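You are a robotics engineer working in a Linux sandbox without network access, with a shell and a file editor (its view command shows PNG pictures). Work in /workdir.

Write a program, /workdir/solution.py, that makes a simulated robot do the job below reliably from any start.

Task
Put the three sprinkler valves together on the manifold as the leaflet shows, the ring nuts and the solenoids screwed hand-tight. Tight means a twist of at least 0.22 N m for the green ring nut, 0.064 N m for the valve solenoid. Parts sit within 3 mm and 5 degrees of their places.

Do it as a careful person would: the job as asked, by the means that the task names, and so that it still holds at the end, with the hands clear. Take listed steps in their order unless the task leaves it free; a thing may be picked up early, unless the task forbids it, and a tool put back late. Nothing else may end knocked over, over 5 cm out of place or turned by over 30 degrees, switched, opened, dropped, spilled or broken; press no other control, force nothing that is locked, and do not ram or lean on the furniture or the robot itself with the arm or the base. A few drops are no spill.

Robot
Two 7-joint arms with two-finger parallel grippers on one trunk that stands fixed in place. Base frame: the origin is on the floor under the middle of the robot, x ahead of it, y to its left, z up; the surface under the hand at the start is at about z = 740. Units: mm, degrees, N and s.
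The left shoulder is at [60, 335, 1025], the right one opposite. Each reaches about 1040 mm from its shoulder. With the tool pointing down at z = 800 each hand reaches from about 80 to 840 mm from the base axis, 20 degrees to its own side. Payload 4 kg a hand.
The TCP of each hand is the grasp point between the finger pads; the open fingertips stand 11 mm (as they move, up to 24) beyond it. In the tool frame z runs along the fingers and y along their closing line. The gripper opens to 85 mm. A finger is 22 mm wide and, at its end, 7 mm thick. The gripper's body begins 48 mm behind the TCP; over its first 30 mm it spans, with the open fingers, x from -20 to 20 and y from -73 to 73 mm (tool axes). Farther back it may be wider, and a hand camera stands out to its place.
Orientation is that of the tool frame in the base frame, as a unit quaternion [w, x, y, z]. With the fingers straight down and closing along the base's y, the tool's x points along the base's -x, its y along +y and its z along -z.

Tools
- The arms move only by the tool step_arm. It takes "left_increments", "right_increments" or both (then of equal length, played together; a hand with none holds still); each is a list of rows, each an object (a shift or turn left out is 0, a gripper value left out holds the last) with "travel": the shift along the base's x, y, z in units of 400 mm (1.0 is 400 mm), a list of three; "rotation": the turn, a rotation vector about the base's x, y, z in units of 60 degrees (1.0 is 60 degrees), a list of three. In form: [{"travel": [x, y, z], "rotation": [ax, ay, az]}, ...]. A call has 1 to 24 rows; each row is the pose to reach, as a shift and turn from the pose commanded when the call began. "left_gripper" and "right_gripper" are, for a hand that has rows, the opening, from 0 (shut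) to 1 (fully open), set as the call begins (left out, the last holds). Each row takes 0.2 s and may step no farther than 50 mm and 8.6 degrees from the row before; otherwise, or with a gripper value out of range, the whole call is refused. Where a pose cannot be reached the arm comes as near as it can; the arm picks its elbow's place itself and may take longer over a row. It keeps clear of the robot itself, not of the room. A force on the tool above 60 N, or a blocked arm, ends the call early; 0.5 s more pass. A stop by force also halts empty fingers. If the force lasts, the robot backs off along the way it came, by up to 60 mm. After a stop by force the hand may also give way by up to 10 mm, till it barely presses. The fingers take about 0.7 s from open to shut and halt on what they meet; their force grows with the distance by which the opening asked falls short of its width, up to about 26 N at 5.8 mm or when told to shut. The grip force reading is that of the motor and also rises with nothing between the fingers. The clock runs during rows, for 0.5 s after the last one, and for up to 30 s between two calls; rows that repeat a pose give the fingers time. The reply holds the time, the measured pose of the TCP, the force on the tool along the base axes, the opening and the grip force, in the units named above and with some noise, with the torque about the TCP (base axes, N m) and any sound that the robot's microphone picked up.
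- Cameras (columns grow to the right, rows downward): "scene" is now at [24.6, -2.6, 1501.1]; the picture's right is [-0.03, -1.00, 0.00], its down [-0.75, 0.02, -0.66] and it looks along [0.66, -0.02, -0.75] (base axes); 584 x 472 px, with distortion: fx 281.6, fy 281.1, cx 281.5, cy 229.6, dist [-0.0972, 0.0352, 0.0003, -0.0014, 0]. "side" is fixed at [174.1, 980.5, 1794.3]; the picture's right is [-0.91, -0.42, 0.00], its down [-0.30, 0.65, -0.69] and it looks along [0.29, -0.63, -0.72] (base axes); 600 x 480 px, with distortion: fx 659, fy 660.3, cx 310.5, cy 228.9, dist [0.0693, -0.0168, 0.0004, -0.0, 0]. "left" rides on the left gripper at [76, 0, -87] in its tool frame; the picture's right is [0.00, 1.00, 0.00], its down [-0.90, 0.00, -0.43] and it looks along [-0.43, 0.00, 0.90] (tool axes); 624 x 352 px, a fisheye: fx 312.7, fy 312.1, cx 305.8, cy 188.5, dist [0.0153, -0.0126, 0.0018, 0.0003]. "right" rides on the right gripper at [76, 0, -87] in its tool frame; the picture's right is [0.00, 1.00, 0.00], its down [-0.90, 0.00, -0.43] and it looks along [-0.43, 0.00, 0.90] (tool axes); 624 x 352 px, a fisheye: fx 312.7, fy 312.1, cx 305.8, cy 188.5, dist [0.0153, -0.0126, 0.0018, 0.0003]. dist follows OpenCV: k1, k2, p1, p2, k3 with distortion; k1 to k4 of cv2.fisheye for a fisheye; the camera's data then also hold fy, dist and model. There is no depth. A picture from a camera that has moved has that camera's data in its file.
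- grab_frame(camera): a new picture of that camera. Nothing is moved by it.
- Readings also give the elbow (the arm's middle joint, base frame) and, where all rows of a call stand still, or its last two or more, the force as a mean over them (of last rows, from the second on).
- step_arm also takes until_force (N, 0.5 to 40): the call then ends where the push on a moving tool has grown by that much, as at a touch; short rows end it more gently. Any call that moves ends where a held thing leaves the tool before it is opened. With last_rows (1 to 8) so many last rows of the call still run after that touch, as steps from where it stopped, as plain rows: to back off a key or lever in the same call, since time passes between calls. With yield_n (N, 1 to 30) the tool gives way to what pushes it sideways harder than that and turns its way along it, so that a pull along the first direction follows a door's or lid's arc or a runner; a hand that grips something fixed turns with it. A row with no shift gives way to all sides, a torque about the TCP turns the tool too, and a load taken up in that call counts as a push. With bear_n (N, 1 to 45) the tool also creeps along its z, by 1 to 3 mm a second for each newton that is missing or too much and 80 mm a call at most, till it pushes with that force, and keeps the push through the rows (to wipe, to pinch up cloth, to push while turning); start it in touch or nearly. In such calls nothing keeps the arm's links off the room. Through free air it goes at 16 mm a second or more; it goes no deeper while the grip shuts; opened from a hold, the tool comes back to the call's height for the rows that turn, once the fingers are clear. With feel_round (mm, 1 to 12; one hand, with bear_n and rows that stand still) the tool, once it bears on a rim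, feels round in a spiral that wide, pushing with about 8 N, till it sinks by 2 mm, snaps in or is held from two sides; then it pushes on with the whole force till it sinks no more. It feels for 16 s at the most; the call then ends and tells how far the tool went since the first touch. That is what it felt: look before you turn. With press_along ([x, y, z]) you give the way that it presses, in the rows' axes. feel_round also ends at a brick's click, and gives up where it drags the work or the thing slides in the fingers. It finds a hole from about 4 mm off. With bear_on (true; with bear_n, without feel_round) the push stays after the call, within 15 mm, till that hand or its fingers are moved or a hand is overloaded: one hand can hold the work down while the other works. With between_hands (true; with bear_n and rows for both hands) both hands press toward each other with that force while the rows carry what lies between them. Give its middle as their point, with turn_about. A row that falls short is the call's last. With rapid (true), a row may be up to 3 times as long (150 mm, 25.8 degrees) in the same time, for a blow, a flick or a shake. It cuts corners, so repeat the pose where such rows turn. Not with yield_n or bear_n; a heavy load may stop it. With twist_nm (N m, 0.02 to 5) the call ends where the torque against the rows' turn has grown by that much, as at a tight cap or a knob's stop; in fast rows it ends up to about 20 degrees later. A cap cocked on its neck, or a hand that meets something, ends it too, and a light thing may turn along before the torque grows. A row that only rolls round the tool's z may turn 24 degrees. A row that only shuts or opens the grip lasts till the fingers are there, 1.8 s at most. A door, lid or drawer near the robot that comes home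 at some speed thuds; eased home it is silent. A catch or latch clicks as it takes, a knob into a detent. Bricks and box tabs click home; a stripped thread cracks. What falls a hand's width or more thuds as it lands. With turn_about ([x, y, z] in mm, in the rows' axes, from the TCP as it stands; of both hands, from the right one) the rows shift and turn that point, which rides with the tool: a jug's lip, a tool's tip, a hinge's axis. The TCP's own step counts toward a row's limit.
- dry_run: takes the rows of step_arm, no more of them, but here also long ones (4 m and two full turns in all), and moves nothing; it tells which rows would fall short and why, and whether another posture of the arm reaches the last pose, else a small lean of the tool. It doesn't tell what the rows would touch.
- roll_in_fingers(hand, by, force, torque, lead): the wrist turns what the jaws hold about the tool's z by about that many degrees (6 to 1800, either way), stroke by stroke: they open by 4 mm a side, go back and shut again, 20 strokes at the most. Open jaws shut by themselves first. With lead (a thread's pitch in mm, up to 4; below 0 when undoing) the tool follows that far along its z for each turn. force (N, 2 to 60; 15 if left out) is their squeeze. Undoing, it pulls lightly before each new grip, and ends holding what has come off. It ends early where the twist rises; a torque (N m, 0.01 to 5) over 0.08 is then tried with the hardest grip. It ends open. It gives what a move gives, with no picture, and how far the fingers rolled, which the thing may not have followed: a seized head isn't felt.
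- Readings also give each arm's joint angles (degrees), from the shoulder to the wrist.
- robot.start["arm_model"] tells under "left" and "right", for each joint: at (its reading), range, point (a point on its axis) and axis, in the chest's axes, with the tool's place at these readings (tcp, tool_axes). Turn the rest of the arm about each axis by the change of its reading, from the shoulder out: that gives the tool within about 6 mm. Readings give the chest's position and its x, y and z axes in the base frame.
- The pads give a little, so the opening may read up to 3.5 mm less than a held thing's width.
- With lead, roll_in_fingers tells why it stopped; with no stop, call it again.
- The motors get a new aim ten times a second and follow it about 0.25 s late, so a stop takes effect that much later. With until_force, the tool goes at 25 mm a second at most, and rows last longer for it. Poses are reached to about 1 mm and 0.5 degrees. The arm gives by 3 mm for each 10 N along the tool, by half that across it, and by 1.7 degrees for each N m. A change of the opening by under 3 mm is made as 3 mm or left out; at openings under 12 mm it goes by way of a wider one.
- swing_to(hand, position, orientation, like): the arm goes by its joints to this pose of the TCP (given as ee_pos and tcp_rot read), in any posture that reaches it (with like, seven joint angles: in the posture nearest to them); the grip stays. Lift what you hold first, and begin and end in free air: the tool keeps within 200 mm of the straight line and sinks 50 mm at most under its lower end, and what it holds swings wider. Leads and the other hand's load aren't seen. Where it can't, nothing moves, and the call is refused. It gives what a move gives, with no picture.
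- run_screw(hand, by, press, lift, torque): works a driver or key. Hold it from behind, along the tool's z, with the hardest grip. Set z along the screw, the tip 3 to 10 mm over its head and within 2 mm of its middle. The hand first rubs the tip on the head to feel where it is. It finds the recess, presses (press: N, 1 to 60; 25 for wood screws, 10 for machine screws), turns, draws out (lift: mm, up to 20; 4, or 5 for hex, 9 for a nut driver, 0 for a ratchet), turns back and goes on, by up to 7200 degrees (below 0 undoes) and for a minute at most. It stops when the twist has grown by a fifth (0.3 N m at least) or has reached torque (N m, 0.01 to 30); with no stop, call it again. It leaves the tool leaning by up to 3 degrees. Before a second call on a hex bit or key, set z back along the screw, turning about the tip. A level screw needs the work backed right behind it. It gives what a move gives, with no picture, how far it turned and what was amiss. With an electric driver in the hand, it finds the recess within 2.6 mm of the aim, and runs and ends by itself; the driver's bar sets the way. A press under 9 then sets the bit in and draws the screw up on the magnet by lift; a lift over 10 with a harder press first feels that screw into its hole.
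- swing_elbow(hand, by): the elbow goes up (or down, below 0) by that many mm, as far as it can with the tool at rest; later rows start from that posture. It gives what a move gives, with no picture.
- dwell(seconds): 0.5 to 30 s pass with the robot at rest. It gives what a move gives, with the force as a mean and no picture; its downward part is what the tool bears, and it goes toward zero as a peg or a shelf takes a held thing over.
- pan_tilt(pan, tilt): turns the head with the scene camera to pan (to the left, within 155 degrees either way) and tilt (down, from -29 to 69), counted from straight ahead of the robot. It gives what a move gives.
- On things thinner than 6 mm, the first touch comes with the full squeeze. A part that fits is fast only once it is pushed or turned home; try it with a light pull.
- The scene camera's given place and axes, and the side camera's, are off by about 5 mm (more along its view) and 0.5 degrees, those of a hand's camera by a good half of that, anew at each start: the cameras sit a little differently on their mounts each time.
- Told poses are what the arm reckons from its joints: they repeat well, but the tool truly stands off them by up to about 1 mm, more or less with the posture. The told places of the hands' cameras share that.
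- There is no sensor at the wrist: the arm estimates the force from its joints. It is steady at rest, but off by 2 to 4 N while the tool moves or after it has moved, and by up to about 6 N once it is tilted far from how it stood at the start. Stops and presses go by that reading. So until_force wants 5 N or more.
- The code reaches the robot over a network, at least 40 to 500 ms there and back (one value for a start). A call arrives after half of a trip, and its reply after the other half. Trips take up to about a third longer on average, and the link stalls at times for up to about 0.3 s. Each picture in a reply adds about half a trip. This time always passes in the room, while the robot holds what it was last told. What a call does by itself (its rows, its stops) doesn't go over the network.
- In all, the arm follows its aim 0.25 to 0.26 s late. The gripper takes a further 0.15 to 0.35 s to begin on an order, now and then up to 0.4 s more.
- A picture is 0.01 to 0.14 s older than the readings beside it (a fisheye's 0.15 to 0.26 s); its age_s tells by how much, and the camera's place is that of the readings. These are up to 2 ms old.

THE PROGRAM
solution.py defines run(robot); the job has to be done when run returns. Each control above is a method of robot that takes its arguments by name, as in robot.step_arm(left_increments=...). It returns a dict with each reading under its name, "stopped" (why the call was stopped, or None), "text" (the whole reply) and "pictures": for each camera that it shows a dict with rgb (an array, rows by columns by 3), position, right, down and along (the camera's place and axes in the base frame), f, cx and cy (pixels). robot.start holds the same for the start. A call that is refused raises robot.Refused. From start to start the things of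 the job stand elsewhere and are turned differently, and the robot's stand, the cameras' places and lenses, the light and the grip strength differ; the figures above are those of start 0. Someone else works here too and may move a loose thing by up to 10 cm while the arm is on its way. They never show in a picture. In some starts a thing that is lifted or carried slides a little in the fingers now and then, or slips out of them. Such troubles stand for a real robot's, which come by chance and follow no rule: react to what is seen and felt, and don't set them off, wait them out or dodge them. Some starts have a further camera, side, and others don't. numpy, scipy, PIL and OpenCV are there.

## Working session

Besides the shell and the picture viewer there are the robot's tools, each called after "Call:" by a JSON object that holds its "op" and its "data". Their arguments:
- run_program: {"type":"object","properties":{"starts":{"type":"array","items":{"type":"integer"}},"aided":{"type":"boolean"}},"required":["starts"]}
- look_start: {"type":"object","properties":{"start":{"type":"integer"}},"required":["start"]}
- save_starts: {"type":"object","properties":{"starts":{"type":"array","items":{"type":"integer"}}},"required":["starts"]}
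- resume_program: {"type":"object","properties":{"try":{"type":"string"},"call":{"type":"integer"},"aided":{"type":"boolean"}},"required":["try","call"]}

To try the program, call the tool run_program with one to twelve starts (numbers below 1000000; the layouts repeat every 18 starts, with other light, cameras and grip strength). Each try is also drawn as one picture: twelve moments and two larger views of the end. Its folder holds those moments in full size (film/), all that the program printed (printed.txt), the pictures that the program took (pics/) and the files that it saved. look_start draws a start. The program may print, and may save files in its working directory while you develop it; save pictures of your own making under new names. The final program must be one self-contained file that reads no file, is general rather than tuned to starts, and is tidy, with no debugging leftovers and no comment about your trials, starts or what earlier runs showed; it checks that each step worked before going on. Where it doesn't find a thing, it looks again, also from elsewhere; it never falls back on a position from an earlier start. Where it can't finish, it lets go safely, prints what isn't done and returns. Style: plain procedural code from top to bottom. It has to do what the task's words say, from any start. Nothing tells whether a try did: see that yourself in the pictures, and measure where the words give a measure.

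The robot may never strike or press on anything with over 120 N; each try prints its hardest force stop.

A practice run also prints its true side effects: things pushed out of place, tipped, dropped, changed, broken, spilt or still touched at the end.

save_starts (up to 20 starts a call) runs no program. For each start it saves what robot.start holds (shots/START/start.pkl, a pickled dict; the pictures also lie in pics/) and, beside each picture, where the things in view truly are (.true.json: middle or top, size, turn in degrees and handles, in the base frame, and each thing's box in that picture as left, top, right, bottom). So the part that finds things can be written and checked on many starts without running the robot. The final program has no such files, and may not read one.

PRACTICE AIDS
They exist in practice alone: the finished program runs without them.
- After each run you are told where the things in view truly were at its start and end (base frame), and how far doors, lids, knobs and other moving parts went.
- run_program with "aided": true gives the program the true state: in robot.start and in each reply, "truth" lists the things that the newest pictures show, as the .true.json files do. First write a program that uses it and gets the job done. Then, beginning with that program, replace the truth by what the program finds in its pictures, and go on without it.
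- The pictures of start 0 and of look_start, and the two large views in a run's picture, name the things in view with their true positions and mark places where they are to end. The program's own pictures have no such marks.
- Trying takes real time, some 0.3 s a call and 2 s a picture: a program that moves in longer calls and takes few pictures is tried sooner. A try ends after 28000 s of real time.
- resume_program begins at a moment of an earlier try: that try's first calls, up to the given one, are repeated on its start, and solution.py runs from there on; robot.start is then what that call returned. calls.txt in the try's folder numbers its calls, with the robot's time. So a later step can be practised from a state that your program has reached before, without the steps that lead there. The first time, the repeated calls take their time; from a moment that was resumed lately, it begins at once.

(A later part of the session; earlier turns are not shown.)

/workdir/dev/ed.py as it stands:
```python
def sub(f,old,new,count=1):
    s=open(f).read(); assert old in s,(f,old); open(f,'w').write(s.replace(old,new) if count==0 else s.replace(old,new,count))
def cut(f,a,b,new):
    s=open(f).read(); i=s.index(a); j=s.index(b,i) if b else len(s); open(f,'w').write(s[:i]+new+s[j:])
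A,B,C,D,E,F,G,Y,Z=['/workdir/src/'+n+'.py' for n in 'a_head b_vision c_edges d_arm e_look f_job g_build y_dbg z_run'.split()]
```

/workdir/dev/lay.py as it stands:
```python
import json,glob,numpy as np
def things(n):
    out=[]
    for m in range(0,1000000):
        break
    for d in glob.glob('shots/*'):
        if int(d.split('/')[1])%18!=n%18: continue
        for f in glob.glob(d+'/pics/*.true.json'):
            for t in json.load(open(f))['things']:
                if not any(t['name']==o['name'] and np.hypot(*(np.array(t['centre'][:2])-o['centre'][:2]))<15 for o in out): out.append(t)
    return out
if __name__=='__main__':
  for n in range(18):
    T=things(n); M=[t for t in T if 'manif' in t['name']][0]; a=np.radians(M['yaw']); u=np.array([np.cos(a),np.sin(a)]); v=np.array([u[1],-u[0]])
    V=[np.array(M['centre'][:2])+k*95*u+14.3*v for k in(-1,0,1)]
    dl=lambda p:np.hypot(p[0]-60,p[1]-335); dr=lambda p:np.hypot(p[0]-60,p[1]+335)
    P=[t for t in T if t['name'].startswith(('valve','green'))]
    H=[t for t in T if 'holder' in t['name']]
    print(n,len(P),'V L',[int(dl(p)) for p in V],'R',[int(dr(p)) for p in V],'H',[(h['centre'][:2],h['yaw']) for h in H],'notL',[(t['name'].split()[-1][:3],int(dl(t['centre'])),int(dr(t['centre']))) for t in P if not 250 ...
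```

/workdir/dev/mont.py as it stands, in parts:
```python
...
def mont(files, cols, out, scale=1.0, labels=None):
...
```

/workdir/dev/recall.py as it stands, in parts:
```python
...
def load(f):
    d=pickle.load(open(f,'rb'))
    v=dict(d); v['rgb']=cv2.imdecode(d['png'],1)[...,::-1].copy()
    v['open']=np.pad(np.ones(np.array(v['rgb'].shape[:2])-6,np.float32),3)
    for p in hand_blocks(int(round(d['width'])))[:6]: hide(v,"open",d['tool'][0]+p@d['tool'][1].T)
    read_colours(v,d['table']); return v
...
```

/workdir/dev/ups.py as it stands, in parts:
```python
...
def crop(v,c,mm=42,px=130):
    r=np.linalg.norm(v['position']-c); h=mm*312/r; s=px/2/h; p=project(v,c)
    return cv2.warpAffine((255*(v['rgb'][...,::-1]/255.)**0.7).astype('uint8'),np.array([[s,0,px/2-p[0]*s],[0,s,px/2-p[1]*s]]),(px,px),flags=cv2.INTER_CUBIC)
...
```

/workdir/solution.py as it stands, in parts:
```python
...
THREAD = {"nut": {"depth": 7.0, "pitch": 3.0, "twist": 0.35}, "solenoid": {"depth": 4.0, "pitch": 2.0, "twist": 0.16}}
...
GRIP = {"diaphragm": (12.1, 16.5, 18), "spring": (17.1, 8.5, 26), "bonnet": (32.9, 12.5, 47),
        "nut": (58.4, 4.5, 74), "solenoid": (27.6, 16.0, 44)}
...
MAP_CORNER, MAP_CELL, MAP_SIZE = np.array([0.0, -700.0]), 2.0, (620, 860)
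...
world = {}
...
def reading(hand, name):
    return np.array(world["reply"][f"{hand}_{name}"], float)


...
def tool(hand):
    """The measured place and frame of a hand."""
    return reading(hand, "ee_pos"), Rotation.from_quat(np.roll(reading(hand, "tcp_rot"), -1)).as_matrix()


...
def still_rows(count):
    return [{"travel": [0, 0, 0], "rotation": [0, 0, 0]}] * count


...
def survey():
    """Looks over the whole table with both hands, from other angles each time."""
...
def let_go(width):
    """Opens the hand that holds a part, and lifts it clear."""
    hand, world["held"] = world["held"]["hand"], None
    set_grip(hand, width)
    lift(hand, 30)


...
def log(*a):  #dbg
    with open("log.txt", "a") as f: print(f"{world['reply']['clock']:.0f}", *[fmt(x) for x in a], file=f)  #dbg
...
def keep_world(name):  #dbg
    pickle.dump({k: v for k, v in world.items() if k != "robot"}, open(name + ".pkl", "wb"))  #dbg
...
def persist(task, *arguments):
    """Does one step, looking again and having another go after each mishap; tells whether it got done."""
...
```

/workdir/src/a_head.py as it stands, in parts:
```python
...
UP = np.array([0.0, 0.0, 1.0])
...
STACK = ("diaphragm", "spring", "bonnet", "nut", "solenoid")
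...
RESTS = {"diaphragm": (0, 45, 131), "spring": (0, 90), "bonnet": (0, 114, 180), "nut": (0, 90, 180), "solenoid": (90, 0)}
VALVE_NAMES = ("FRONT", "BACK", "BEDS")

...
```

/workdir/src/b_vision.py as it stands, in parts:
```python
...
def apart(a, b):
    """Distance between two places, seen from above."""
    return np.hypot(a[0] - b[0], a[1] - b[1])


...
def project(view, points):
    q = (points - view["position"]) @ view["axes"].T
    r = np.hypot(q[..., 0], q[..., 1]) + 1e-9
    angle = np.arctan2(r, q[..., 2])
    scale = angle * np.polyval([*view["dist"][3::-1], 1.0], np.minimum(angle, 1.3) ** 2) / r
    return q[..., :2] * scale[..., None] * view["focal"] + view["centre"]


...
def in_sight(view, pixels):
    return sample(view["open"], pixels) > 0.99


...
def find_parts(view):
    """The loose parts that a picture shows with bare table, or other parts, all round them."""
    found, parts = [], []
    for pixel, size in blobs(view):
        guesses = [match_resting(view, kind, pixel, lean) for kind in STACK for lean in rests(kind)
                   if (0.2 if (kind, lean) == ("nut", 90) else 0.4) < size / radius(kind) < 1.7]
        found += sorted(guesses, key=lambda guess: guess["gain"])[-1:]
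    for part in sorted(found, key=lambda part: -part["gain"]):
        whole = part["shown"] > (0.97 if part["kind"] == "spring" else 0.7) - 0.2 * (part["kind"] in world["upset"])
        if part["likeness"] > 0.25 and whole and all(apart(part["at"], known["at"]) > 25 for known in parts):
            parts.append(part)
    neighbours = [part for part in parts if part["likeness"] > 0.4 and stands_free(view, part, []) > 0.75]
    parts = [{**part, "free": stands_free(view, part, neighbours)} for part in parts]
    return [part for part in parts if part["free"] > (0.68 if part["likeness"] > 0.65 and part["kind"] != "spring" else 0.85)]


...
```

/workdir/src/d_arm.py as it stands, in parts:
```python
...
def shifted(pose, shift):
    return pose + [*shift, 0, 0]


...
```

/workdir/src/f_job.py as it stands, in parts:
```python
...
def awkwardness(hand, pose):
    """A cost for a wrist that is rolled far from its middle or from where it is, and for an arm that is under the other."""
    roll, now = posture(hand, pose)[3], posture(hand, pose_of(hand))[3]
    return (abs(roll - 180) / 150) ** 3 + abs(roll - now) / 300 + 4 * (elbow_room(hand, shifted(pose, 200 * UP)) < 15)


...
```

```bash
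cd /workdir; python3 - <<'EOF'
exec(open('/workdir/dev/ed.py').read())
sub(F,'shifted(pose, 200 * UP)) < 15)','shifted(pose, 200 * UP)) < 35)')
sub(B,'''    return [part for part in parts if part["free"] > (0.68 if part["likeness"] > 0.65 and part["kind"] != "spring" else 0.85)]
''','''    return [part for part in parts if part["free"] > (0.62 if part["likeness"] > UNMISTAKABLE[part["kind"]] else 0.85)]
''')
sub(A,'VALVE_NAMES =','''# The likeness from which a part is believed even with little bare table round it.
UNMISTAKABLE = {"diaphragm": 0.65, "spring": np.inf, "bonnet": 0.65, "nut": 0.65, "solenoid": 0.45}
VALVE_NAMES =''')
EOF
export OMP_NUM_THREADS=1; (timeout 560 python3 dev/recall.py v 025_start114 025_start111 025_start113 > /tmp/r1.txt 2>&1 & timeout 560 python3 dev/recall.py v 025_start108 025_start115 025_start116 > /tmp/r2.txt 2>&1; wait); cat /tmp/r1.txt /tmp/r2.txt | cut -c1-330 | sed -e 's/np.True_/T/g;s/np.False_/F/g' | awk '!/^miss/ || n++<14'
```

```text
miss 025_start114/view030.pkl solenoid [405. 579. 754.] 404 [('solenoid', np.float64(0.36))]
FALSE 025_start111/view002.pkl bonnet [ 839.1 -421.   756.5] 0.75 522 []
FALSE 025_start111/view005.pkl bonnet [800.4 561.8 756.5] 0.73 452 []
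miss 025_start111/view011.pkl solenoid [ 205. -131.  754.] 404 []
miss 025_start111/view032.pkl spring [355. 395. 749.] 354 []
miss 025_start111/view057.pkl solenoid [315. 333. 754.] 310 [('solenoid', np.float64(0.65))]
miss 025_start111/view058.pkl solenoid [218. 304. 754.] 380 [('solenoid', np.float64(0.65))]
miss 025_start113/view007.pkl spring [423. 434. 749.] 430 []
miss 025_start113/view036.pkl spring [423. 434. 749.] 277 []
[(('bonnet', F), [44, 44]), (('bonnet', T), [18, 18]), (('diaphragm', F), [40, 40]), (('diaphragm', T), [12, 12]), (('nut', F), [29, 29]), (('nut', T), [17, 17]), (('solenoid', F), [50, 54]), (('solenoid', T), [34, 34]), (('spring', F), [40, 43]), (('spring', np
miss 025_start108/view007.pkl spring [590. 322. 749.] 447 [('spring', np.float64(1.17))]
miss 025_start108/view009.pkl bonnet [ 403. -154.  756.] 368 [('bonnet', np.float64(1.09))]
miss 025_start108/view009.pkl solenoid [ 461. -151.  754.] 389 [('solenoid', np.float64(0.55))]
FALSE 025_start108/view009.pkl nut [ 507.2 -253.5  749. ] 0.88 479 ['green ring nut']
miss 025_start108/view010.pkl bonnet [ 403. -154.  756.] 349 [('bonnet', np.float64(1.02))]
miss 025_start108/view010.pkl solenoid [ 461. -151.  754.] 350 [('solenoid', np.float64(0.59))]
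miss 025_start108/view010.pkl solenoid [330. 359. 754.] 340 [('diaphragm', np.float64(0.39))]
FALSE 025_start108/view010.pkl diaphragm [327.  375.3 753. ] 0.39 353 ['valve solenoid']
miss 025_start108/view011.pkl diaphragm [678. 109. 753.] 410 [('diaphragm', np.float64(0.71))]
FALSE 025_start115/view005.pkl bonnet [794.7 610.8 756.5] 0.8 465 []
FALSE 025_start116/view001.pkl bonnet [410.9 316.5 756.5] 0.73 644 []
FALSE 025_start116/view001.pkl spring [395.1  90.3 749. ] 0.73 493 []
FALSE 025_start116/view002.pkl spring [612.4 300.6 749. ] 0.59 624 []
FALSE 025_start116/view023.pkl spring [409.8 165.  749. ] 0.35 335 []
FALSE 025_start116/view024.pkl spring [558.5 328.5 749. ] 0.48 327 []
FALSE 025_start116/view024.pkl spring [415.8 159.4 749. ] 0.35 250 []
FALSE 025_start116/view025.pkl spring [414.1 152.8 749. ] 0.61 299 []
FALSE 025_start116/view027.pkl spring [475.5 485.  749. ] 0.51 468 []
FALSE 025_start116/view027.pkl spring [413.4 330.3 749. ] 0.38 347 []
FALSE 025_start116/view028.pkl spring [ 419.3 -168.4  749. ] 0.41 267 []
FALSE 025_start116/view028.pkl spring [ 462.8 -162.4  749. ] 0.36 252 []
FALSE 025_start116/view033.pkl spring [507.2 -76.5 749. ] 0.38 249 []
FALSE 025_start116/view049.pkl diaphragm [453.5 298.3 753. ] 0.27 199 ['valve solenoid']
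FALSE 025_start116/view055.pkl spring [580. -92. 749.] 0.7 283 []
FALSE 025_start116/view055.pkl spring [ 665.3 -106.1  749. ] 0.49 248 []
FALSE 025_start116/view055.pkl spring [ 657.7 -145.6  749. ] 0.31 225 []
FALSE 025_start116/view064.pkl spring [771.5 -30.8 749. ] 0.79 203 []
FALSE 025_start116/view064.pkl spring [779.9   2.7 749. ] 0.58 218 []
[(('bonnet', F), [38, 40]), (('bonnet', T), [20, 20]), (('diaphragm', F), [47, 48]), (('diaphragm', T), [18, 18]), (('nut', F), [17, 17]), (('nut', T), [22, 22]), (('solenoid', F), [86, 92]), (('solenoid', T), [30, 30]), (('spring', F), [47, 55]), (('spring', np
```

```bash
cd /workdir; python3 - <<'EOF'
exec(open('/workdir/dev/ups.py').read().split("\nif __name__")[0])
import lay
ims=[]
for r in sorted(glob.glob('/workdir/runs/02[1-5]_start*')):
    if not os.path.exists(r+'/world_0.pkl'): continue
    w=pickle.load(open(r+'/world_0.pkl','rb')); N=int(r.split('start')[1]); T=lay.things(N%18)
    false=[p for p in w['parts'] if not any(t['name'].endswith(p['kind']) and apart(t['centre'],p['at'])<25 for t in T)]
    miss=[t['name'].split()[-1] for t in T if t['name'].split()[-1] in STACK and not any(t['name'].endswith(p['kind']) and apart(t['centre'],p['at'])<25 for p in w['parts'])]
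    if false or miss: print(r[14:],'miss',miss,'false',[(p['kind'],p['at'][:2].round().tolist(),round(float(p['likeness']),2)) for p in false])
    for p in false:
        if p['kind']=='spring' or len(ims)>=16: continue
        V=[load(f) for f in sorted(glob.glob(r+'/view00[1-6].pkl'))]
        V=[v for v in V if in_sight(v,project(v,p['at'][None])).all()]
        v=min(V,key=lambda v:np.linalg.norm(v['position']-p['at'])); ims.append(crop(v,p['at'],60,120))
mont(ims,8,'dev/m1.png',1)
EOF
```

```text
024_start78 miss ['solenoid'] false []
024_start80 miss ['spring'] false []
025_start109 miss [] false [('diaphragm', [820.0, -282.0], 0.73)]
025_start111 miss [] false [('bonnet', [839.0, -421.0], 0.75), ('bonnet', [800.0, 562.0], 0.73)]
025_start115 miss [] false [('bonnet', [795.0, 611.0], 0.8)]
025_start116 miss ['spring'] false []
```

View /workdir/dev/m1.png

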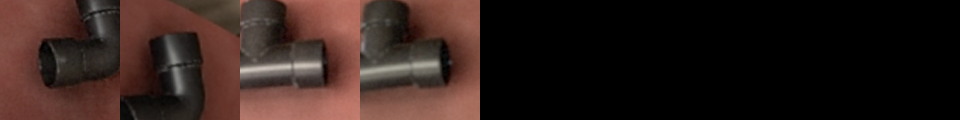

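```bash
cd /workdir; cat > dev/h_slip.py <<'EOF'


_step, _take, _recover = step, take, recover
H = {"due": None, "n": 0}


def take(way):
    kind = way["part"]["kind"]
    H["due"] = H["rng"].exponential(16) + 2 if H["rng"].uniform() < (0.45 if kind == "solenoid" else 0.4) and H["n"] < 2 else None
    return _take(way)


def step(hand, rows, **options):
    held = world["held"]
    if not held or H["due"] is None or "until_force" in options or not any(any(r["travel"]) for r in rows):
        return _step(hand, rows, **options)
    if H["due"] > len(rows) - 2:
        H["due"] -= len(rows) - 2
        return _step(hand, rows, **options)
    k, H["due"] = max(0, int(H["due"]) - 2), None
    H["n"] += 1
    if k:
        _step(hand, rows[:k], **options)
    R = lambda r: Rotation.from_rotvec(60 * np.array(r["rotation"]), degrees=True)
    base = rows[k - 1] if k else still_rows(1)[0]
    rest = [{"travel": (np.array(r["travel"]) - base["travel"]).tolist(), "rotation": ((R(r) * R(base).inv()).as_rotvec(degrees=True) / 60).tolist()} for r in rows[k:k + 7]]
    p, f = tool(hand)
    world["held"] = None
    _step(hand, rest, **{f"{hand}_gripper": min(1, (held["width"] + 8) / 85)})
    world["lost"] = {**held, "place": tool(hand)[0]}
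    H["drop"] = (held["kind"], p + f @ held["at"] + 400 * np.array(rest[min(2, len(rest) - 1)]["travel"]), held["from holder"])
    raise RuntimeError("dropped")


def recover(kind=None, valve=None):
    try:
        _recover(kind, valve)
    finally:
        if H.get("drop"):
            (kind, at, fh), H["drop"] = H["drop"], None
            old = H["old"]
            T = [t for t in world.get("truth") or [] if t["name"].endswith(kind) and all(np.linalg.norm(o - t["centre"]) > 4 for o in old)]
            t = min(T, key=lambda t: apart(t["centre"], at), default=None)
            log("DROPPED", kind, at, "holder" if fh else "", "->", t and (np.array(t["centre"]), "tilt", t["tilt"], "d", round(apart(t["centre"], at))))


def run_down(hand, kind):
    let_go(GRIP[kind][2])
    world["tight"] += [(kind, v) for v in range(3)]


_check_seat = check_seat
def check_seat(hand, valve, kind):
    if kind not in THREAD: return _check_seat(hand, valve, kind)
    if world["lost"] or H.get("drop"): return False
    world["built"][valve] = STACK.index(kind) + 1
    return True


_look = look
def look(hand):
    view = _look(hand)
    if not H.get("drop"):
        H["old"] = H.get("old", [])[-150:] + [np.array(t["centre"]) for t in world.get("truth") or []]
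    return view


def run(robot):
    world.clear()
    world.update({"robot": robot, "reply": robot.start, "mount": {}, "table colour": {}, "parts": [], "held": None, "lost": None,
                  "built": [0, 0, 0], "tight": [], "bare": np.zeros(MAP_SIZE, bool), "surveys": 0, "failed": [], "upset": set()})
    H["rng"] = np.random.default_rng(int(abs(reading("left", "ee_pos")[0]) * 10 + reading("right", "ee_pos")[0] * 7))
    global print
    survey()
    keep_world("world_0")
    out, print = print, lambda *a: None
    for kind in STACK:
        for valve in range(3):
            H["n"] = 0
            if world["built"][valve] >= STACK.index(kind) or kind == "spring":
                if world["built"][valve] < STACK.index(kind): continue
                world["surveys"] = min(world["surveys"], 1)
                if not persist(build, kind, valve):
                    out("gave up", kind, valve)
                    log("GAVE UP", kind, valve)
                    if kind in ("spring", "nut"): world["built"][valve] += 1
    out(world["built"])
EOF
cat src/*.py dev/h_slip.py > solution.py; python3 -c "import ast;ast.parse(open('solution.py').read())"
```

```text
(no output)
```

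Call:
{"op": "run_program", "data": {"starts": [126,129,131,132,135,137,140,143], "aided": true}}

```text
start 126: the program crashed; ended at 37 s after 32 calls; force stops 0; side effects: none; picture: runs/026_start126/film.png
truly, at the start (base frame, mm): sprinkler manifold middle [551.0, 62.0, 773.0], turned 92.0 degrees; valve diaphragm middle [514.0, 290.0, 753.0], turned -30.0 degrees; valve spring middle [590.0, 322.0, 749.0], turned -148.0 degrees; valve bonnet middle [345.0, -60.0, 756.0], turned -176.0 degrees; valve diaphragm middle [781.0, 388.0, 753.0], turned 146.0 degrees; valve spring middle [430.0, 165.0, 749.0], turned 166.0 degrees; valve bonnet middle [403.0, -154.0, 756.0], turned -100.0 degrees; valve diaphragm middle [678.0, 109.0, 753.0], turned -14.0 degrees; valve spring middle [656.0, 330.0, 749.0], turned 119.0 degrees; valve bonnet middle [587.0, -146.0, 756.0], turned 110.0 degrees; green ring nut middle [500.0, -233.0, 749.0], turned 78.0 degrees; valve solenoid middle [461.0, -151.0, 754.0], turned -124.0 degrees; green ring nut middle [413.0, -340.0, 749.0], turned 122.0 degrees; valve solenoid middle [404.0, 223.0, 754.0], turned -44.0 degrees; green ring nut middle [636.0, -281.0, 749.0], turned -90.0 degrees; valve solenoid middle [330.0, 359.0, 754.0], turned -30.0 degrees
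truly, at the end (base frame, mm): sprinkler manifold middle [551.0, 62.0, 773.0], turned 92.0 degrees; valve diaphragm middle [514.0, 290.0, 753.0], turned -30.0 degrees; valve spring middle [590.0, 322.0, 749.0], turned -148.0 degrees; valve bonnet middle [345.0, -60.0, 756.0], turned -176.0 degrees; valve diaphragm middle [781.0, 388.0, 753.0], turned 146.0 degrees; valve spring middle [430.0, 165.0, 749.0], turned 166.0 degrees; valve bonnet middle [403.0, -154.0, 756.0], turned -100.0 degrees; valve diaphragm middle [678.0, 109.0, 753.0], turned -14.0 degrees; valve spring middle [656.0, 330.0, 749.0], turned 119.0 degrees; valve bonnet middle [587.0, -146.0, 756.0], turned 110.0 degrees; green ring nut middle [500.0, -233.0, 749.0], turned 78.0 degrees; valve solenoid middle [461.0, -151.0, 754.0], turned -124.0 degrees; green ring nut middle [413.0, -340.0, 749.0], turned 122.0 degrees; valve solenoid middle [404.0, 223.0, 754.0], turned -44.0 degrees; green ring nut middle [636.0, -281.0, 749.0], turned -90.0 degrees; valve solenoid middle [330.0, 359.0, 754.0], turned -30.0 degrees
Traceback (most recent call last):
  File "solution.py", line 1750, in run
    if not persist(build, kind, valve):
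           ~~~~~~~^^^^^^^^^^^^^^^^^^^^
  File "solution.py", line 1632, in persist
    log("=====", task.__name__, *arguments)  #dbg
    ~~~^^^^^^^^^^^^^^^^^^^^^^^^^^^^^^^^^^^^
  File "solution.py", line 1600, in log
    with open("log.txt", "a") as f: print(f"{world['reply']['clock']:.0f}", *[fmt(x) for x in a], file=f)  #dbg
                                    ~~~~~^^^^^^^^^^^^^^^^^^^^^^^^^^^^^^^^^^^^^^^^^^^^^^^^^^^^^^^^^^^^^^^^
TypeError: run.<locals>.<lambda>() got an unexpected keyword argument 'file'

start 129: the program crashed; ended at 36 s after 32 calls; force stops 0; side effects: none; picture: runs/026_start129/film.png
truly, at the start (base frame, mm): sprinkler manifold middle [465.0, 151.0, 773.0], turned -98.0 degrees; valve diaphragm middle [544.0, 523.0, 753.0], turned -91.0 degrees; valve spring middle [599.0, 224.0, 749.0], turned 53.0 degrees; valve bonnet middle [322.0, -214.0, 756.0], turned 89.0 degrees; valve diaphragm middle [370.0, 473.0, 753.0], turned -98.0 degrees; valve spring middle [355.0, 395.0, 749.0], turned 178.0 degrees; valve bonnet middle [323.0, -325.0, 756.0], turned 84.0 degrees; valve diaphragm middle [576.0, 388.0, 753.0], turned -55.0 degrees; valve spring middle [511.0, 430.0, 749.0], turned 14.0 degrees; valve bonnet middle [520.0, -132.0, 756.0], turned -95.0 degrees; green ring nut middle [428.0, -139.0, 749.0], turned -58.0 degrees; valve solenoid middle [218.0, 304.0, 754.0], turned 34.0 degrees; green ring nut middle [302.0, -127.0, 749.0], turned -57.0 degrees; valve solenoid middle [205.0, -131.0, 754.0], turned 176.0 degrees; green ring nut middle [559.0, -247.0, 749.0], turned 146.0 degrees; valve solenoid middle [315.0, 333.0, 754.0], turned -6.0 degrees
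truly, at the end (base frame, mm): sprinkler manifold middle [465.0, 151.0, 773.0], turned -98.0 degrees; valve diaphragm middle [544.0, 523.0, 753.0], turned -91.0 degrees; valve spring middle [599.0, 224.0, 749.0], turned 53.0 degrees; valve bonnet middle [322.0, -214.0, 756.0], turned 89.0 degrees; valve diaphragm middle [370.0, 473.0, 753.0], turned -98.0 degrees; valve spring middle [355.0, 395.0, 749.0], turned 178.0 degrees; valve bonnet middle [323.0, -325.0, 756.0], turned 84.0 degrees; valve diaphragm middle [576.0, 388.0, 753.0], turned -55.0 degrees; valve spring middle [511.0, 430.0, 749.0], turned 14.0 degrees; valve bonnet middle [520.0, -132.0, 756.0], turned -95.0 degrees; green ring nut middle [428.0, -139.0, 749.0], turned -58.0 degrees; valve solenoid middle [218.0, 304.0, 754.0], turned 34.0 degrees; green ring nut middle [302.0, -127.0, 749.0], turned -57.0 degrees; valve solenoid middle [205.0, -131.0, 754.0], turned 176.0 degrees; green ring nut middle [559.0, -247.0, 749.0], turned 146.0 degrees; valve solenoid middle [315.0, 333.0, 754.0], turned -6.0 degrees
Traceback (most recent call last):
  File "solution.py", line 1750, in run
    if not persist(build, kind, valve):
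           ~~~~~~~^^^^^^^^^^^^^^^^^^^^
  File "solution.py", line 1632, in persist
    log("=====", task.__name__, *arguments)  #dbg
    ~~~^^^^^^^^^^^^^^^^^^^^^^^^^^^^^^^^^^^^
  File "solution.py", line 1600, in log
    with open("log.txt", "a") as f: print(f"{world['reply']['clock']:.0f}", *[fmt(x) for x in a], file=f)  #dbg
                                    ~~~~~^^^^^^^^^^^^^^^^^^^^^^^^^^^^^^^^^^^^^^^^^^^^^^^^^^^^^^^^^^^^^^^^
TypeError: run.<locals>.<lambda>() got an unexpected keyword argument 'file'

start 131: the program crashed; ended at 39 s after 31 calls; force stops 0; side effects: none; picture: runs/026_start131/film.png
truly, at the start (base frame, mm): sprinkler manifold middle [430.0, 250.0, 773.0], turned -90.0 degrees; valve diaphragm middle [306.0, 432.0, 753.0], turned 106.0 degrees; valve spring middle [218.0, 419.0, 749.0], turned -4.0 degrees; valve bonnet middle [373.0, 46.0, 756.0], turned -5.0 degrees; valve diaphragm middle [502.0, 460.0, 753.0], turned -31.0 degrees; valve spring middle [550.0, 297.0, 749.0], turned -81.0 degrees; valve bonnet middle [593.0, 226.0, 756.0], turned 46.0 degrees; valve diaphragm middle [522.0, 571.0, 753.0], turned 38.0 degrees; valve spring middle [423.0, 434.0, 749.0], turned 85.0 degrees; valve bonnet middle [577.0, 87.0, 756.0], turned -120.0 degrees; green ring nut middle [531.0, -8.0, 749.0], turned -31.0 degrees; valve solenoid middle [362.0, 588.0, 754.0], turned 39.0 degrees; green ring nut middle [303.0, -54.0, 749.0], turned -55.0 degrees; valve solenoid middle [243.0, 177.0, 754.0], turned -50.0 degrees; green ring nut middle [421.0, -92.0, 749.0], turned -120.0 degrees; valve solenoid middle [215.0, 42.0, 754.0], turned 141.0 degrees
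truly, at the end (base frame, mm): sprinkler manifold middle [430.0, 250.0, 773.0], turned -90.0 degrees; valve diaphragm middle [306.0, 432.0, 753.0], turned 106.0 degrees; valve spring middle [218.0, 419.0, 749.0], turned -4.0 degrees; valve bonnet middle [373.0, 46.0, 756.0], turned -5.0 degrees; valve diaphragm middle [502.0, 460.0, 753.0], turned -31.0 degrees; valve spring middle [550.0, 297.0, 749.0], turned -81.0 degrees; valve bonnet middle [593.0, 226.0, 756.0], turned 46.0 degrees; valve diaphragm middle [522.0, 571.0, 753.0], turned 38.0 degrees; valve spring middle [423.0, 434.0, 749.0], turned 85.0 degrees; valve bonnet middle [577.0, 87.0, 756.0], turned -120.0 degrees; green ring nut middle [531.0, -8.0, 749.0], turned -31.0 degrees; valve solenoid middle [362.0, 588.0, 754.0], turned 39.0 degrees; green ring nut middle [303.0, -54.0, 749.0], turned -55.0 degrees; valve solenoid middle [243.0, 177.0, 754.0], turned -50.0 degrees; green ring nut middle [421.0, -92.0, 749.0], turned -120.0 degrees; valve solenoid middle [215.0, 42.0, 754.0], turned 141.0 degrees
Traceback (most recent call last):
  File "solution.py", line 1750, in run
    if not persist(build, kind, valve):
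           ~~~~~~~^^^^^^^^^^^^^^^^^^^^
  File "solution.py", line 1632, in persist
    log("=====", task.__name__, *arguments)  #dbg
    ~~~^^^^^^^^^^^^^^^^^^^^^^^^^^^^^^^^^^^^
  File "solution.py", line 1600, in log
    with open("log.txt", "a") as f: print(f"{world['reply']['clock']:.0f}", *[fmt(x) for x in a], file=f)  #dbg
                                    ~~~~~^^^^^^^^^^^^^^^^^^^^^^^^^^^^^^^^^^^^^^^^^^^^^^^^^^^^^^^^^^^^^^^^
TypeError: run.<locals>.<lambda>() got an unexpected keyword argument 'file'

start 132: the program crashed; ended at 48 s after 31 calls; force stops 0; side effects: none; picture: runs/026_start132/film.png
truly, at the start (base frame, mm): sprinkler manifold middle [607.0, 245.0, 773.0], turned 77.0 degrees; valve diaphragm middle [633.0, 593.0, 753.0], turned 66.0 degrees; valve spring middle [460.0, 600.0, 749.0], turned 164.0 degrees; valve bonnet middle [552.0, 4.0, 756.0], turned 92.0 degrees; valve diaphragm middle [457.0, 461.0, 753.0], turned -170.0 degrees; valve spring middle [724.0, 503.0, 749.0], turned -124.0 degrees; valve bonnet middle [646.0, 3.0, 756.0], turned -59.0 degrees; valve diaphragm middle [550.0, 487.0, 753.0], turned -98.0 degrees; valve spring middle [697.0, 461.0, 749.0], turned 39.0 degrees; valve bonnet middle [391.0, 77.0, 756.0], turned -54.0 degrees; green ring nut middle [472.0, -12.0, 749.0], turned -63.0 degrees; valve solenoid middle [380.0, 416.0, 754.0], turned 14.0 degrees; green ring nut middle [516.0, -179.0, 749.0], turned -22.0 degrees; valve solenoid middle [404.0, 580.0, 754.0], turned -46.0 degrees; green ring nut middle [620.0, -89.0, 749.0], turned 77.0 degrees; valve solenoid middle [351.0, 290.0, 754.0], turned 178.0 degrees
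truly, at the end (base frame, mm): sprinkler manifold middle [607.0, 245.0, 773.0], turned 77.0 degrees; valve diaphragm middle [633.0, 593.0, 753.0], turned 66.0 degrees; valve spring middle [460.0, 600.0, 749.0], turned 164.0 degrees; valve bonnet middle [552.0, 4.0, 756.0], turned 92.0 degrees; valve diaphragm middle [457.0, 461.0, 753.0], turned -170.0 degrees; valve spring middle [724.0, 503.0, 749.0], turned -124.0 degrees; valve bonnet middle [646.0, 3.0, 756.0], turned -59.0 degrees; valve diaphragm middle [550.0, 487.0, 753.0], turned -98.0 degrees; valve spring middle [697.0, 461.0, 749.0], turned 39.0 degrees; valve bonnet middle [391.0, 77.0, 756.0], turned -54.0 degrees; green ring nut middle [472.0, -12.0, 749.0], turned -63.0 degrees; valve solenoid middle [380.0, 416.0, 754.0], turned 14.0 degrees; green ring nut middle [516.0, -179.0, 749.0], turned -22.0 degrees; valve solenoid middle [404.0, 580.0, 754.0], turned -46.0 degrees; green ring nut middle [620.0, -89.0, 749.0], turned 77.0 degrees; valve solenoid middle [351.0, 290.0, 754.0], turned 178.0 degrees
Traceback (most recent call last):
  File "solution.py", line 1750, in run
    if not persist(build, kind, valve):
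           ~~~~~~~^^^^^^^^^^^^^^^^^^^^
  File "solution.py", line 1632, in persist
    log("=====", task.__name__, *arguments)  #dbg
    ~~~^^^^^^^^^^^^^^^^^^^^^^^^^^^^^^^^^^^^
  File "solution.py", line 1600, in log
    with open("log.txt", "a") as f: print(f"{world['reply']['clock']:.0f}", *[fmt(x) for x in a], file=f)  #dbg
                                    ~~~~~^^^^^^^^^^^^^^^^^^^^^^^^^^^^^^^^^^^^^^^^^^^^^^^^^^^^^^^^^^^^^^^^
TypeError: run.<locals>.<lambda>() got an unexpected keyword argument 'file'

start 135: the program crashed; ended at 43 s after 31 calls; force stops 0; side effects: none; picture: runs/026_start135/film.png
truly, at the start (base frame, mm): sprinkler manifold middle [571.0, 20.0, 773.0], turned -89.0 degrees; valve diaphragm middle [509.0, 361.0, 753.0], turned 31.0 degrees; valve spring middle [643.0, 294.0, 749.0], turned -17.0 degrees; valve bonnet middle [314.0, -101.0, 756.0], turned -112.0 degrees; valve diaphragm middle [438.0, -10.0, 753.0], turned 32.0 degrees; valve spring middle [429.0, 111.0, 749.0], turned 172.0 degrees; valve bonnet middle [295.0, -384.0, 756.0], turned -122.0 degrees; valve diaphragm middle [608.0, 367.0, 753.0], turned 56.0 degrees; valve spring middle [532.0, 225.0, 749.0], turned -32.0 degrees; valve bonnet middle [633.0, -192.0, 756.0], turned 110.0 degrees; green ring nut middle [390.0, -311.0, 749.0], turned -159.0 degrees; valve solenoid middle [280.0, 265.0, 754.0], turned 45.0 degrees; green ring nut middle [477.0, -326.0, 749.0], turned 172.0 degrees; valve solenoid middle [266.0, 167.0, 754.0], turned 16.0 degrees; green ring nut middle [415.0, -122.0, 749.0], turned -54.0 degrees; valve solenoid middle [354.0, -236.0, 754.0], turned -159.0 degrees
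truly, at the end (base frame, mm): sprinkler manifold middle [571.0, 20.0, 773.0], turned -89.0 degrees; valve diaphragm middle [509.0, 361.0, 753.0], turned 31.0 degrees; valve spring middle [643.0, 294.0, 749.0], turned -17.0 degrees; valve bonnet middle [314.0, -101.0, 756.0], turned -112.0 degrees; valve diaphragm middle [438.0, -10.0, 753.0], turned 32.0 degrees; valve spring middle [429.0, 111.0, 749.0], turned 172.0 degrees; valve bonnet middle [295.0, -384.0, 756.0], turned -122.0 degrees; valve diaphragm middle [608.0, 367.0, 753.0], turned 56.0 degrees; valve spring middle [532.0, 225.0, 749.0], turned -32.0 degrees; valve bonnet middle [633.0, -192.0, 756.0], turned 110.0 degrees; green ring nut middle [390.0, -311.0, 749.0], turned -159.0 degrees; valve solenoid middle [280.0, 265.0, 754.0], turned 45.0 degrees; green ring nut middle [477.0, -326.0, 749.0], turned 172.0 degrees; valve solenoid middle [266.0, 167.0, 754.0], turned 16.0 degrees; green ring nut middle [415.0, -122.0, 749.0], turned -54.0 degrees; valve solenoid middle [354.0, -236.0, 754.0], turned -159.0 degrees
Traceback (most recent call last):
  File "solution.py", line 1750, in run
    if not persist(build, kind, valve):
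           ~~~~~~~^^^^^^^^^^^^^^^^^^^^
  File "solution.py", line 1632, in persist
    log("=====", task.__name__, *arguments)  #dbg
    ~~~^^^^^^^^^^^^^^^^^^^^^^^^^^^^^^^^^^^^
  File "solution.py", line 1600, in log
    with open("log.txt", "a") as f: print(f"{world['reply']['clock']:.0f}", *[fmt(x) for x in a], file=f)  #dbg
                                    ~~~~~^^^^^^^^^^^^^^^^^^^^^^^^^^^^^^^^^^^^^^^^^^^^^^^^^^^^^^^^^^^^^^^^
TypeError: run.<locals>.<lambda>() got an unexpected keyword argument 'file'

start 137: the program crashed; ended at 48 s after 32 calls; force stops 0; side effects: none; picture: runs/026_start137/film.png
truly, at the start (base frame, mm): sprinkler manifold middle [635.0, 76.0, 773.0], turned -90.0 degrees; valve diaphragm middle [516.0, 374.0, 753.0], turned -128.0 degrees; valve spring middle [522.0, 145.0, 749.0], turned 71.0 degrees; valve bonnet middle [497.0, -120.0, 756.0], turned 64.0 degrees; valve diaphragm middle [871.0, 364.0, 753.0], turned -5.0 degrees; valve spring middle [641.0, 284.0, 749.0], turned -156.0 degrees; valve bonnet middle [579.0, -161.0, 756.0], turned -50.0 degrees; valve diaphragm middle [595.0, 487.0, 753.0], turned 79.0 degrees; valve spring middle [763.0, 174.0, 749.0], turned 82.0 degrees; valve bonnet middle [760.0, -152.0, 756.0], turned 158.0 degrees; green ring nut middle [454.0, -210.0, 749.0], turned 19.0 degrees; valve solenoid middle [455.0, 368.0, 754.0], turned 12.0 degrees; green ring nut middle [495.0, -346.0, 749.0], turned 15.0 degrees; valve solenoid middle [550.0, 292.0, 754.0], turned 180.0 degrees; green ring nut middle [593.0, -269.0, 749.0], turned 72.0 degrees; valve solenoid middle [762.0, -43.0, 754.0], turned -92.0 degrees
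truly, at the end (base frame, mm): sprinkler manifold middle [635.0, 76.0, 773.0], turned -90.0 degrees; valve diaphragm middle [516.0, 374.0, 753.0], turned -128.0 degrees; valve spring middle [522.0, 145.0, 749.0], turned 71.0 degrees; valve bonnet middle [497.0, -120.0, 756.0], turned 64.0 degrees; valve diaphragm middle [871.0, 364.0, 753.0], turned -5.0 degrees; valve spring middle [641.0, 284.0, 749.0], turned -156.0 degrees; valve bonnet middle [579.0, -161.0, 756.0], turned -50.0 degrees; valve diaphragm middle [595.0, 487.0, 753.0], turned 79.0 degrees; valve spring middle [763.0, 174.0, 749.0], turned 82.0 degrees; valve bonnet middle [760.0, -152.0, 756.0], turned 158.0 degrees; green ring nut middle [454.0, -210.0, 749.0], turned 19.0 degrees; valve solenoid middle [455.0, 368.0, 754.0], turned 12.0 degrees; green ring nut middle [495.0, -346.0, 749.0], turned 15.0 degrees; valve solenoid middle [550.0, 292.0, 754.0], turned 180.0 degrees; green ring nut middle [593.0, -269.0, 749.0], turned 72.0 degrees; valve solenoid middle [762.0, -43.0, 754.0], turned -92.0 degrees
Traceback (most recent call last):
  File "solution.py", line 1750, in run
    if not persist(build, kind, valve):
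           ~~~~~~~^^^^^^^^^^^^^^^^^^^^
  File "solution.py", line 1632, in persist
    log("=====", task.__name__, *arguments)  #dbg
    ~~~^^^^^^^^^^^^^^^^^^^^^^^^^^^^^^^^^^^^
  File "solution.py", line 1600, in log
    with open("log.txt", "a") as f: print(f"{world['reply']['clock']:.0f}", *[fmt(x) for x in a], file=f)  #dbg
                                    ~~~~~^^^^^^^^^^^^^^^^^^^^^^^^^^^^^^^^^^^^^^^^^^^^^^^^^^^^^^^^^^^^^^^^
TypeError: run.<locals>.<lambda>() got an unexpected keyword argument 'file'

start 140: the program crashed; ended at 50 s after 32 calls; force stops 0; side effects: none; picture: runs/026_start140/film.png
truly, at the start (base frame, mm): sprinkler manifold middle [651.0, 49.0, 773.0], turned -103.0 degrees; valve diaphragm middle [695.0, 346.0, 753.0], turned -115.0 degrees; valve spring middle [521.0, 283.0, 749.0], turned -173.0 degrees; valve bonnet middle [498.0, -54.0, 756.0], turned 96.0 degrees; valve diaphragm middle [759.0, 260.0, 753.0], turned 65.0 degrees; valve spring middle [603.0, 400.0, 749.0], turned -6.0 degrees; valve bonnet middle [728.0, -199.0, 756.0], turned -149.0 degrees; valve diaphragm middle [576.0, 276.0, 753.0], turned 174.0 degrees; valve spring middle [787.0, 413.0, 749.0], turned 143.0 degrees; valve bonnet middle [650.0, -168.0, 756.0], turned -35.0 degrees; green ring nut middle [541.0, -202.0, 749.0], turned -60.0 degrees; valve solenoid middle [556.0, 484.0, 754.0], turned 167.0 degrees; green ring nut middle [420.0, -47.0, 749.0], turned -96.0 degrees; valve solenoid middle [454.0, 418.0, 754.0], turned 55.0 degrees; green ring nut middle [429.0, -151.0, 749.0], turned 89.0 degrees; valve solenoid middle [401.0, 0.0, 754.0], turned 57.0 degrees
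truly, at the end (base frame, mm): sprinkler manifold middle [651.0, 49.0, 773.0], turned -103.0 degrees; valve diaphragm middle [695.0, 346.0, 753.0], turned -115.0 degrees; valve spring middle [521.0, 283.0, 749.0], turned -173.0 degrees; valve bonnet middle [498.0, -54.0, 756.0], turned 96.0 degrees; valve diaphragm middle [759.0, 260.0, 753.0], turned 65.0 degrees; valve spring middle [603.0, 400.0, 749.0], turned -6.0 degrees; valve bonnet middle [728.0, -199.0, 756.0], turned -149.0 degrees; valve diaphragm middle [576.0, 276.0, 753.0], turned 174.0 degrees; valve spring middle [787.0, 413.0, 749.0], turned 143.0 degrees; valve bonnet middle [650.0, -168.0, 756.0], turned -35.0 degrees; green ring nut middle [541.0, -202.0, 749.0], turned -60.0 degrees; valve solenoid middle [556.0, 484.0, 754.0], turned 167.0 degrees; green ring nut middle [420.0, -47.0, 749.0], turned -96.0 degrees; valve solenoid middle [454.0, 418.0, 754.0], turned 55.0 degrees; green ring nut middle [429.0, -151.0, 749.0], turned 89.0 degrees; valve solenoid middle [401.0, 0.0, 754.0], turned 57.0 degrees
Traceback (most recent call last):
  File "solution.py", line 1750, in run
    if not persist(build, kind, valve):
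           ~~~~~~~^^^^^^^^^^^^^^^^^^^^
  File "solution.py", line 1632, in persist
    log("=====", task.__name__, *arguments)  #dbg
    ~~~^^^^^^^^^^^^^^^^^^^^^^^^^^^^^^^^^^^^
  File "solution.py", line 1600, in log
    with open("log.txt", "a") as f: print(f"{world['reply']['clock']:.0f}", *[fmt(x) for x in a], file=f)  #dbg
                                    ~~~~~^^^^^^^^^^^^^^^^^^^^^^^^^^^^^^^^^^^^^^^^^^^^^^^^^^^^^^^^^^^^^^^^
TypeError: run.<locals>.<lambda>() got an unexpected keyword argument 'file'

start 143: the program crashed; ended at 43 s after 32 calls; force stops 0; side effects: none; picture: runs/026_start143/film.png
truly, at the start (base frame, mm): sprinkler manifold middle [520.0, 265.0, 773.0], turned 110.0 degrees; valve diaphragm middle [400.0, 572.0, 753.0], turned 78.0 degrees; valve spring middle [288.0, 458.0, 749.0], turned -167.0 degrees; valve bonnet middle [418.0, -262.0, 756.0], turned -163.0 degrees; valve diaphragm middle [510.0, 479.0, 753.0], turned 29.0 degrees; valve spring middle [292.0, 371.0, 749.0], turned 158.0 degrees; valve bonnet middle [340.0, 48.0, 756.0], turned 67.0 degrees; valve diaphragm middle [655.0, 484.0, 753.0], turned -135.0 degrees; valve spring middle [340.0, 456.0, 749.0], turned 0.0 degrees; valve bonnet middle [571.0, 33.0, 756.0], turned -72.0 degrees; green ring nut middle [493.0, -167.0, 749.0], turned 173.0 degrees; valve solenoid middle [273.0, -59.0, 754.0], turned 19.0 degrees; green ring nut middle [461.0, 34.0, 749.0], turned 165.0 degrees; valve solenoid middle [257.0, 58.0, 754.0], turned 161.0 degrees; green ring nut middle [600.0, -79.0, 749.0], turned 4.0 degrees; valve solenoid middle [431.0, -90.0, 754.0], turned -66.0 degrees
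truly, at the end (base frame, mm): sprinkler manifold middle [520.0, 265.0, 773.0], turned 110.0 degrees; valve diaphragm middle [400.0, 572.0, 753.0], turned 78.0 degrees; valve spring middle [288.0, 458.0, 749.0], turned -167.0 degrees; valve bonnet middle [418.0, -262.0, 756.0], turned -163.0 degrees; valve diaphragm middle [510.0, 479.0, 753.0], turned 29.0 degrees; valve spring middle [292.0, 371.0, 749.0], turned 158.0 degrees; valve bonnet middle [340.0, 48.0, 756.0], turned 67.0 degrees; valve diaphragm middle [655.0, 484.0, 753.0], turned -135.0 degrees; valve spring middle [340.0, 456.0, 749.0], turned 0.0 degrees; valve bonnet middle [571.0, 33.0, 756.0], turned -72.0 degrees; green ring nut middle [493.0, -167.0, 749.0], turned 173.0 degrees; valve solenoid middle [273.0, -59.0, 754.0], turned 19.0 degrees; green ring nut middle [461.0, 34.0, 749.0], turned 165.0 degrees; valve solenoid middle [257.0, 58.0, 754.0], turned 161.0 degrees; green ring nut middle [600.0, -79.0, 749.0], turned 4.0 degrees; valve solenoid middle [431.0, -90.0, 754.0], turned -66.0 degrees
Traceback (most recent call last):
  File "solution.py", line 1750, in run
    if not persist(build, kind, valve):
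           ~~~~~~~^^^^^^^^^^^^^^^^^^^^
  File "solution.py", line 1632, in persist
    log("=====", task.__name__, *arguments)  #dbg
    ~~~^^^^^^^^^^^^^^^^^^^^^^^^^^^^^^^^^^^^
  File "solution.py", line 1600, in log
    with open("log.txt", "a") as f: print(f"{world['reply']['clock']:.0f}", *[fmt(x) for x in a], file=f)  #dbg
                                    ~~~~~^^^^^^^^^^^^^^^^^^^^^^^^^^^^^^^^^^^^^^^^^^^^^^^^^^^^^^^^^^^^^^^^
TypeError: run.<locals>.<lambda>() got an unexpected keyword argument 'file'
```

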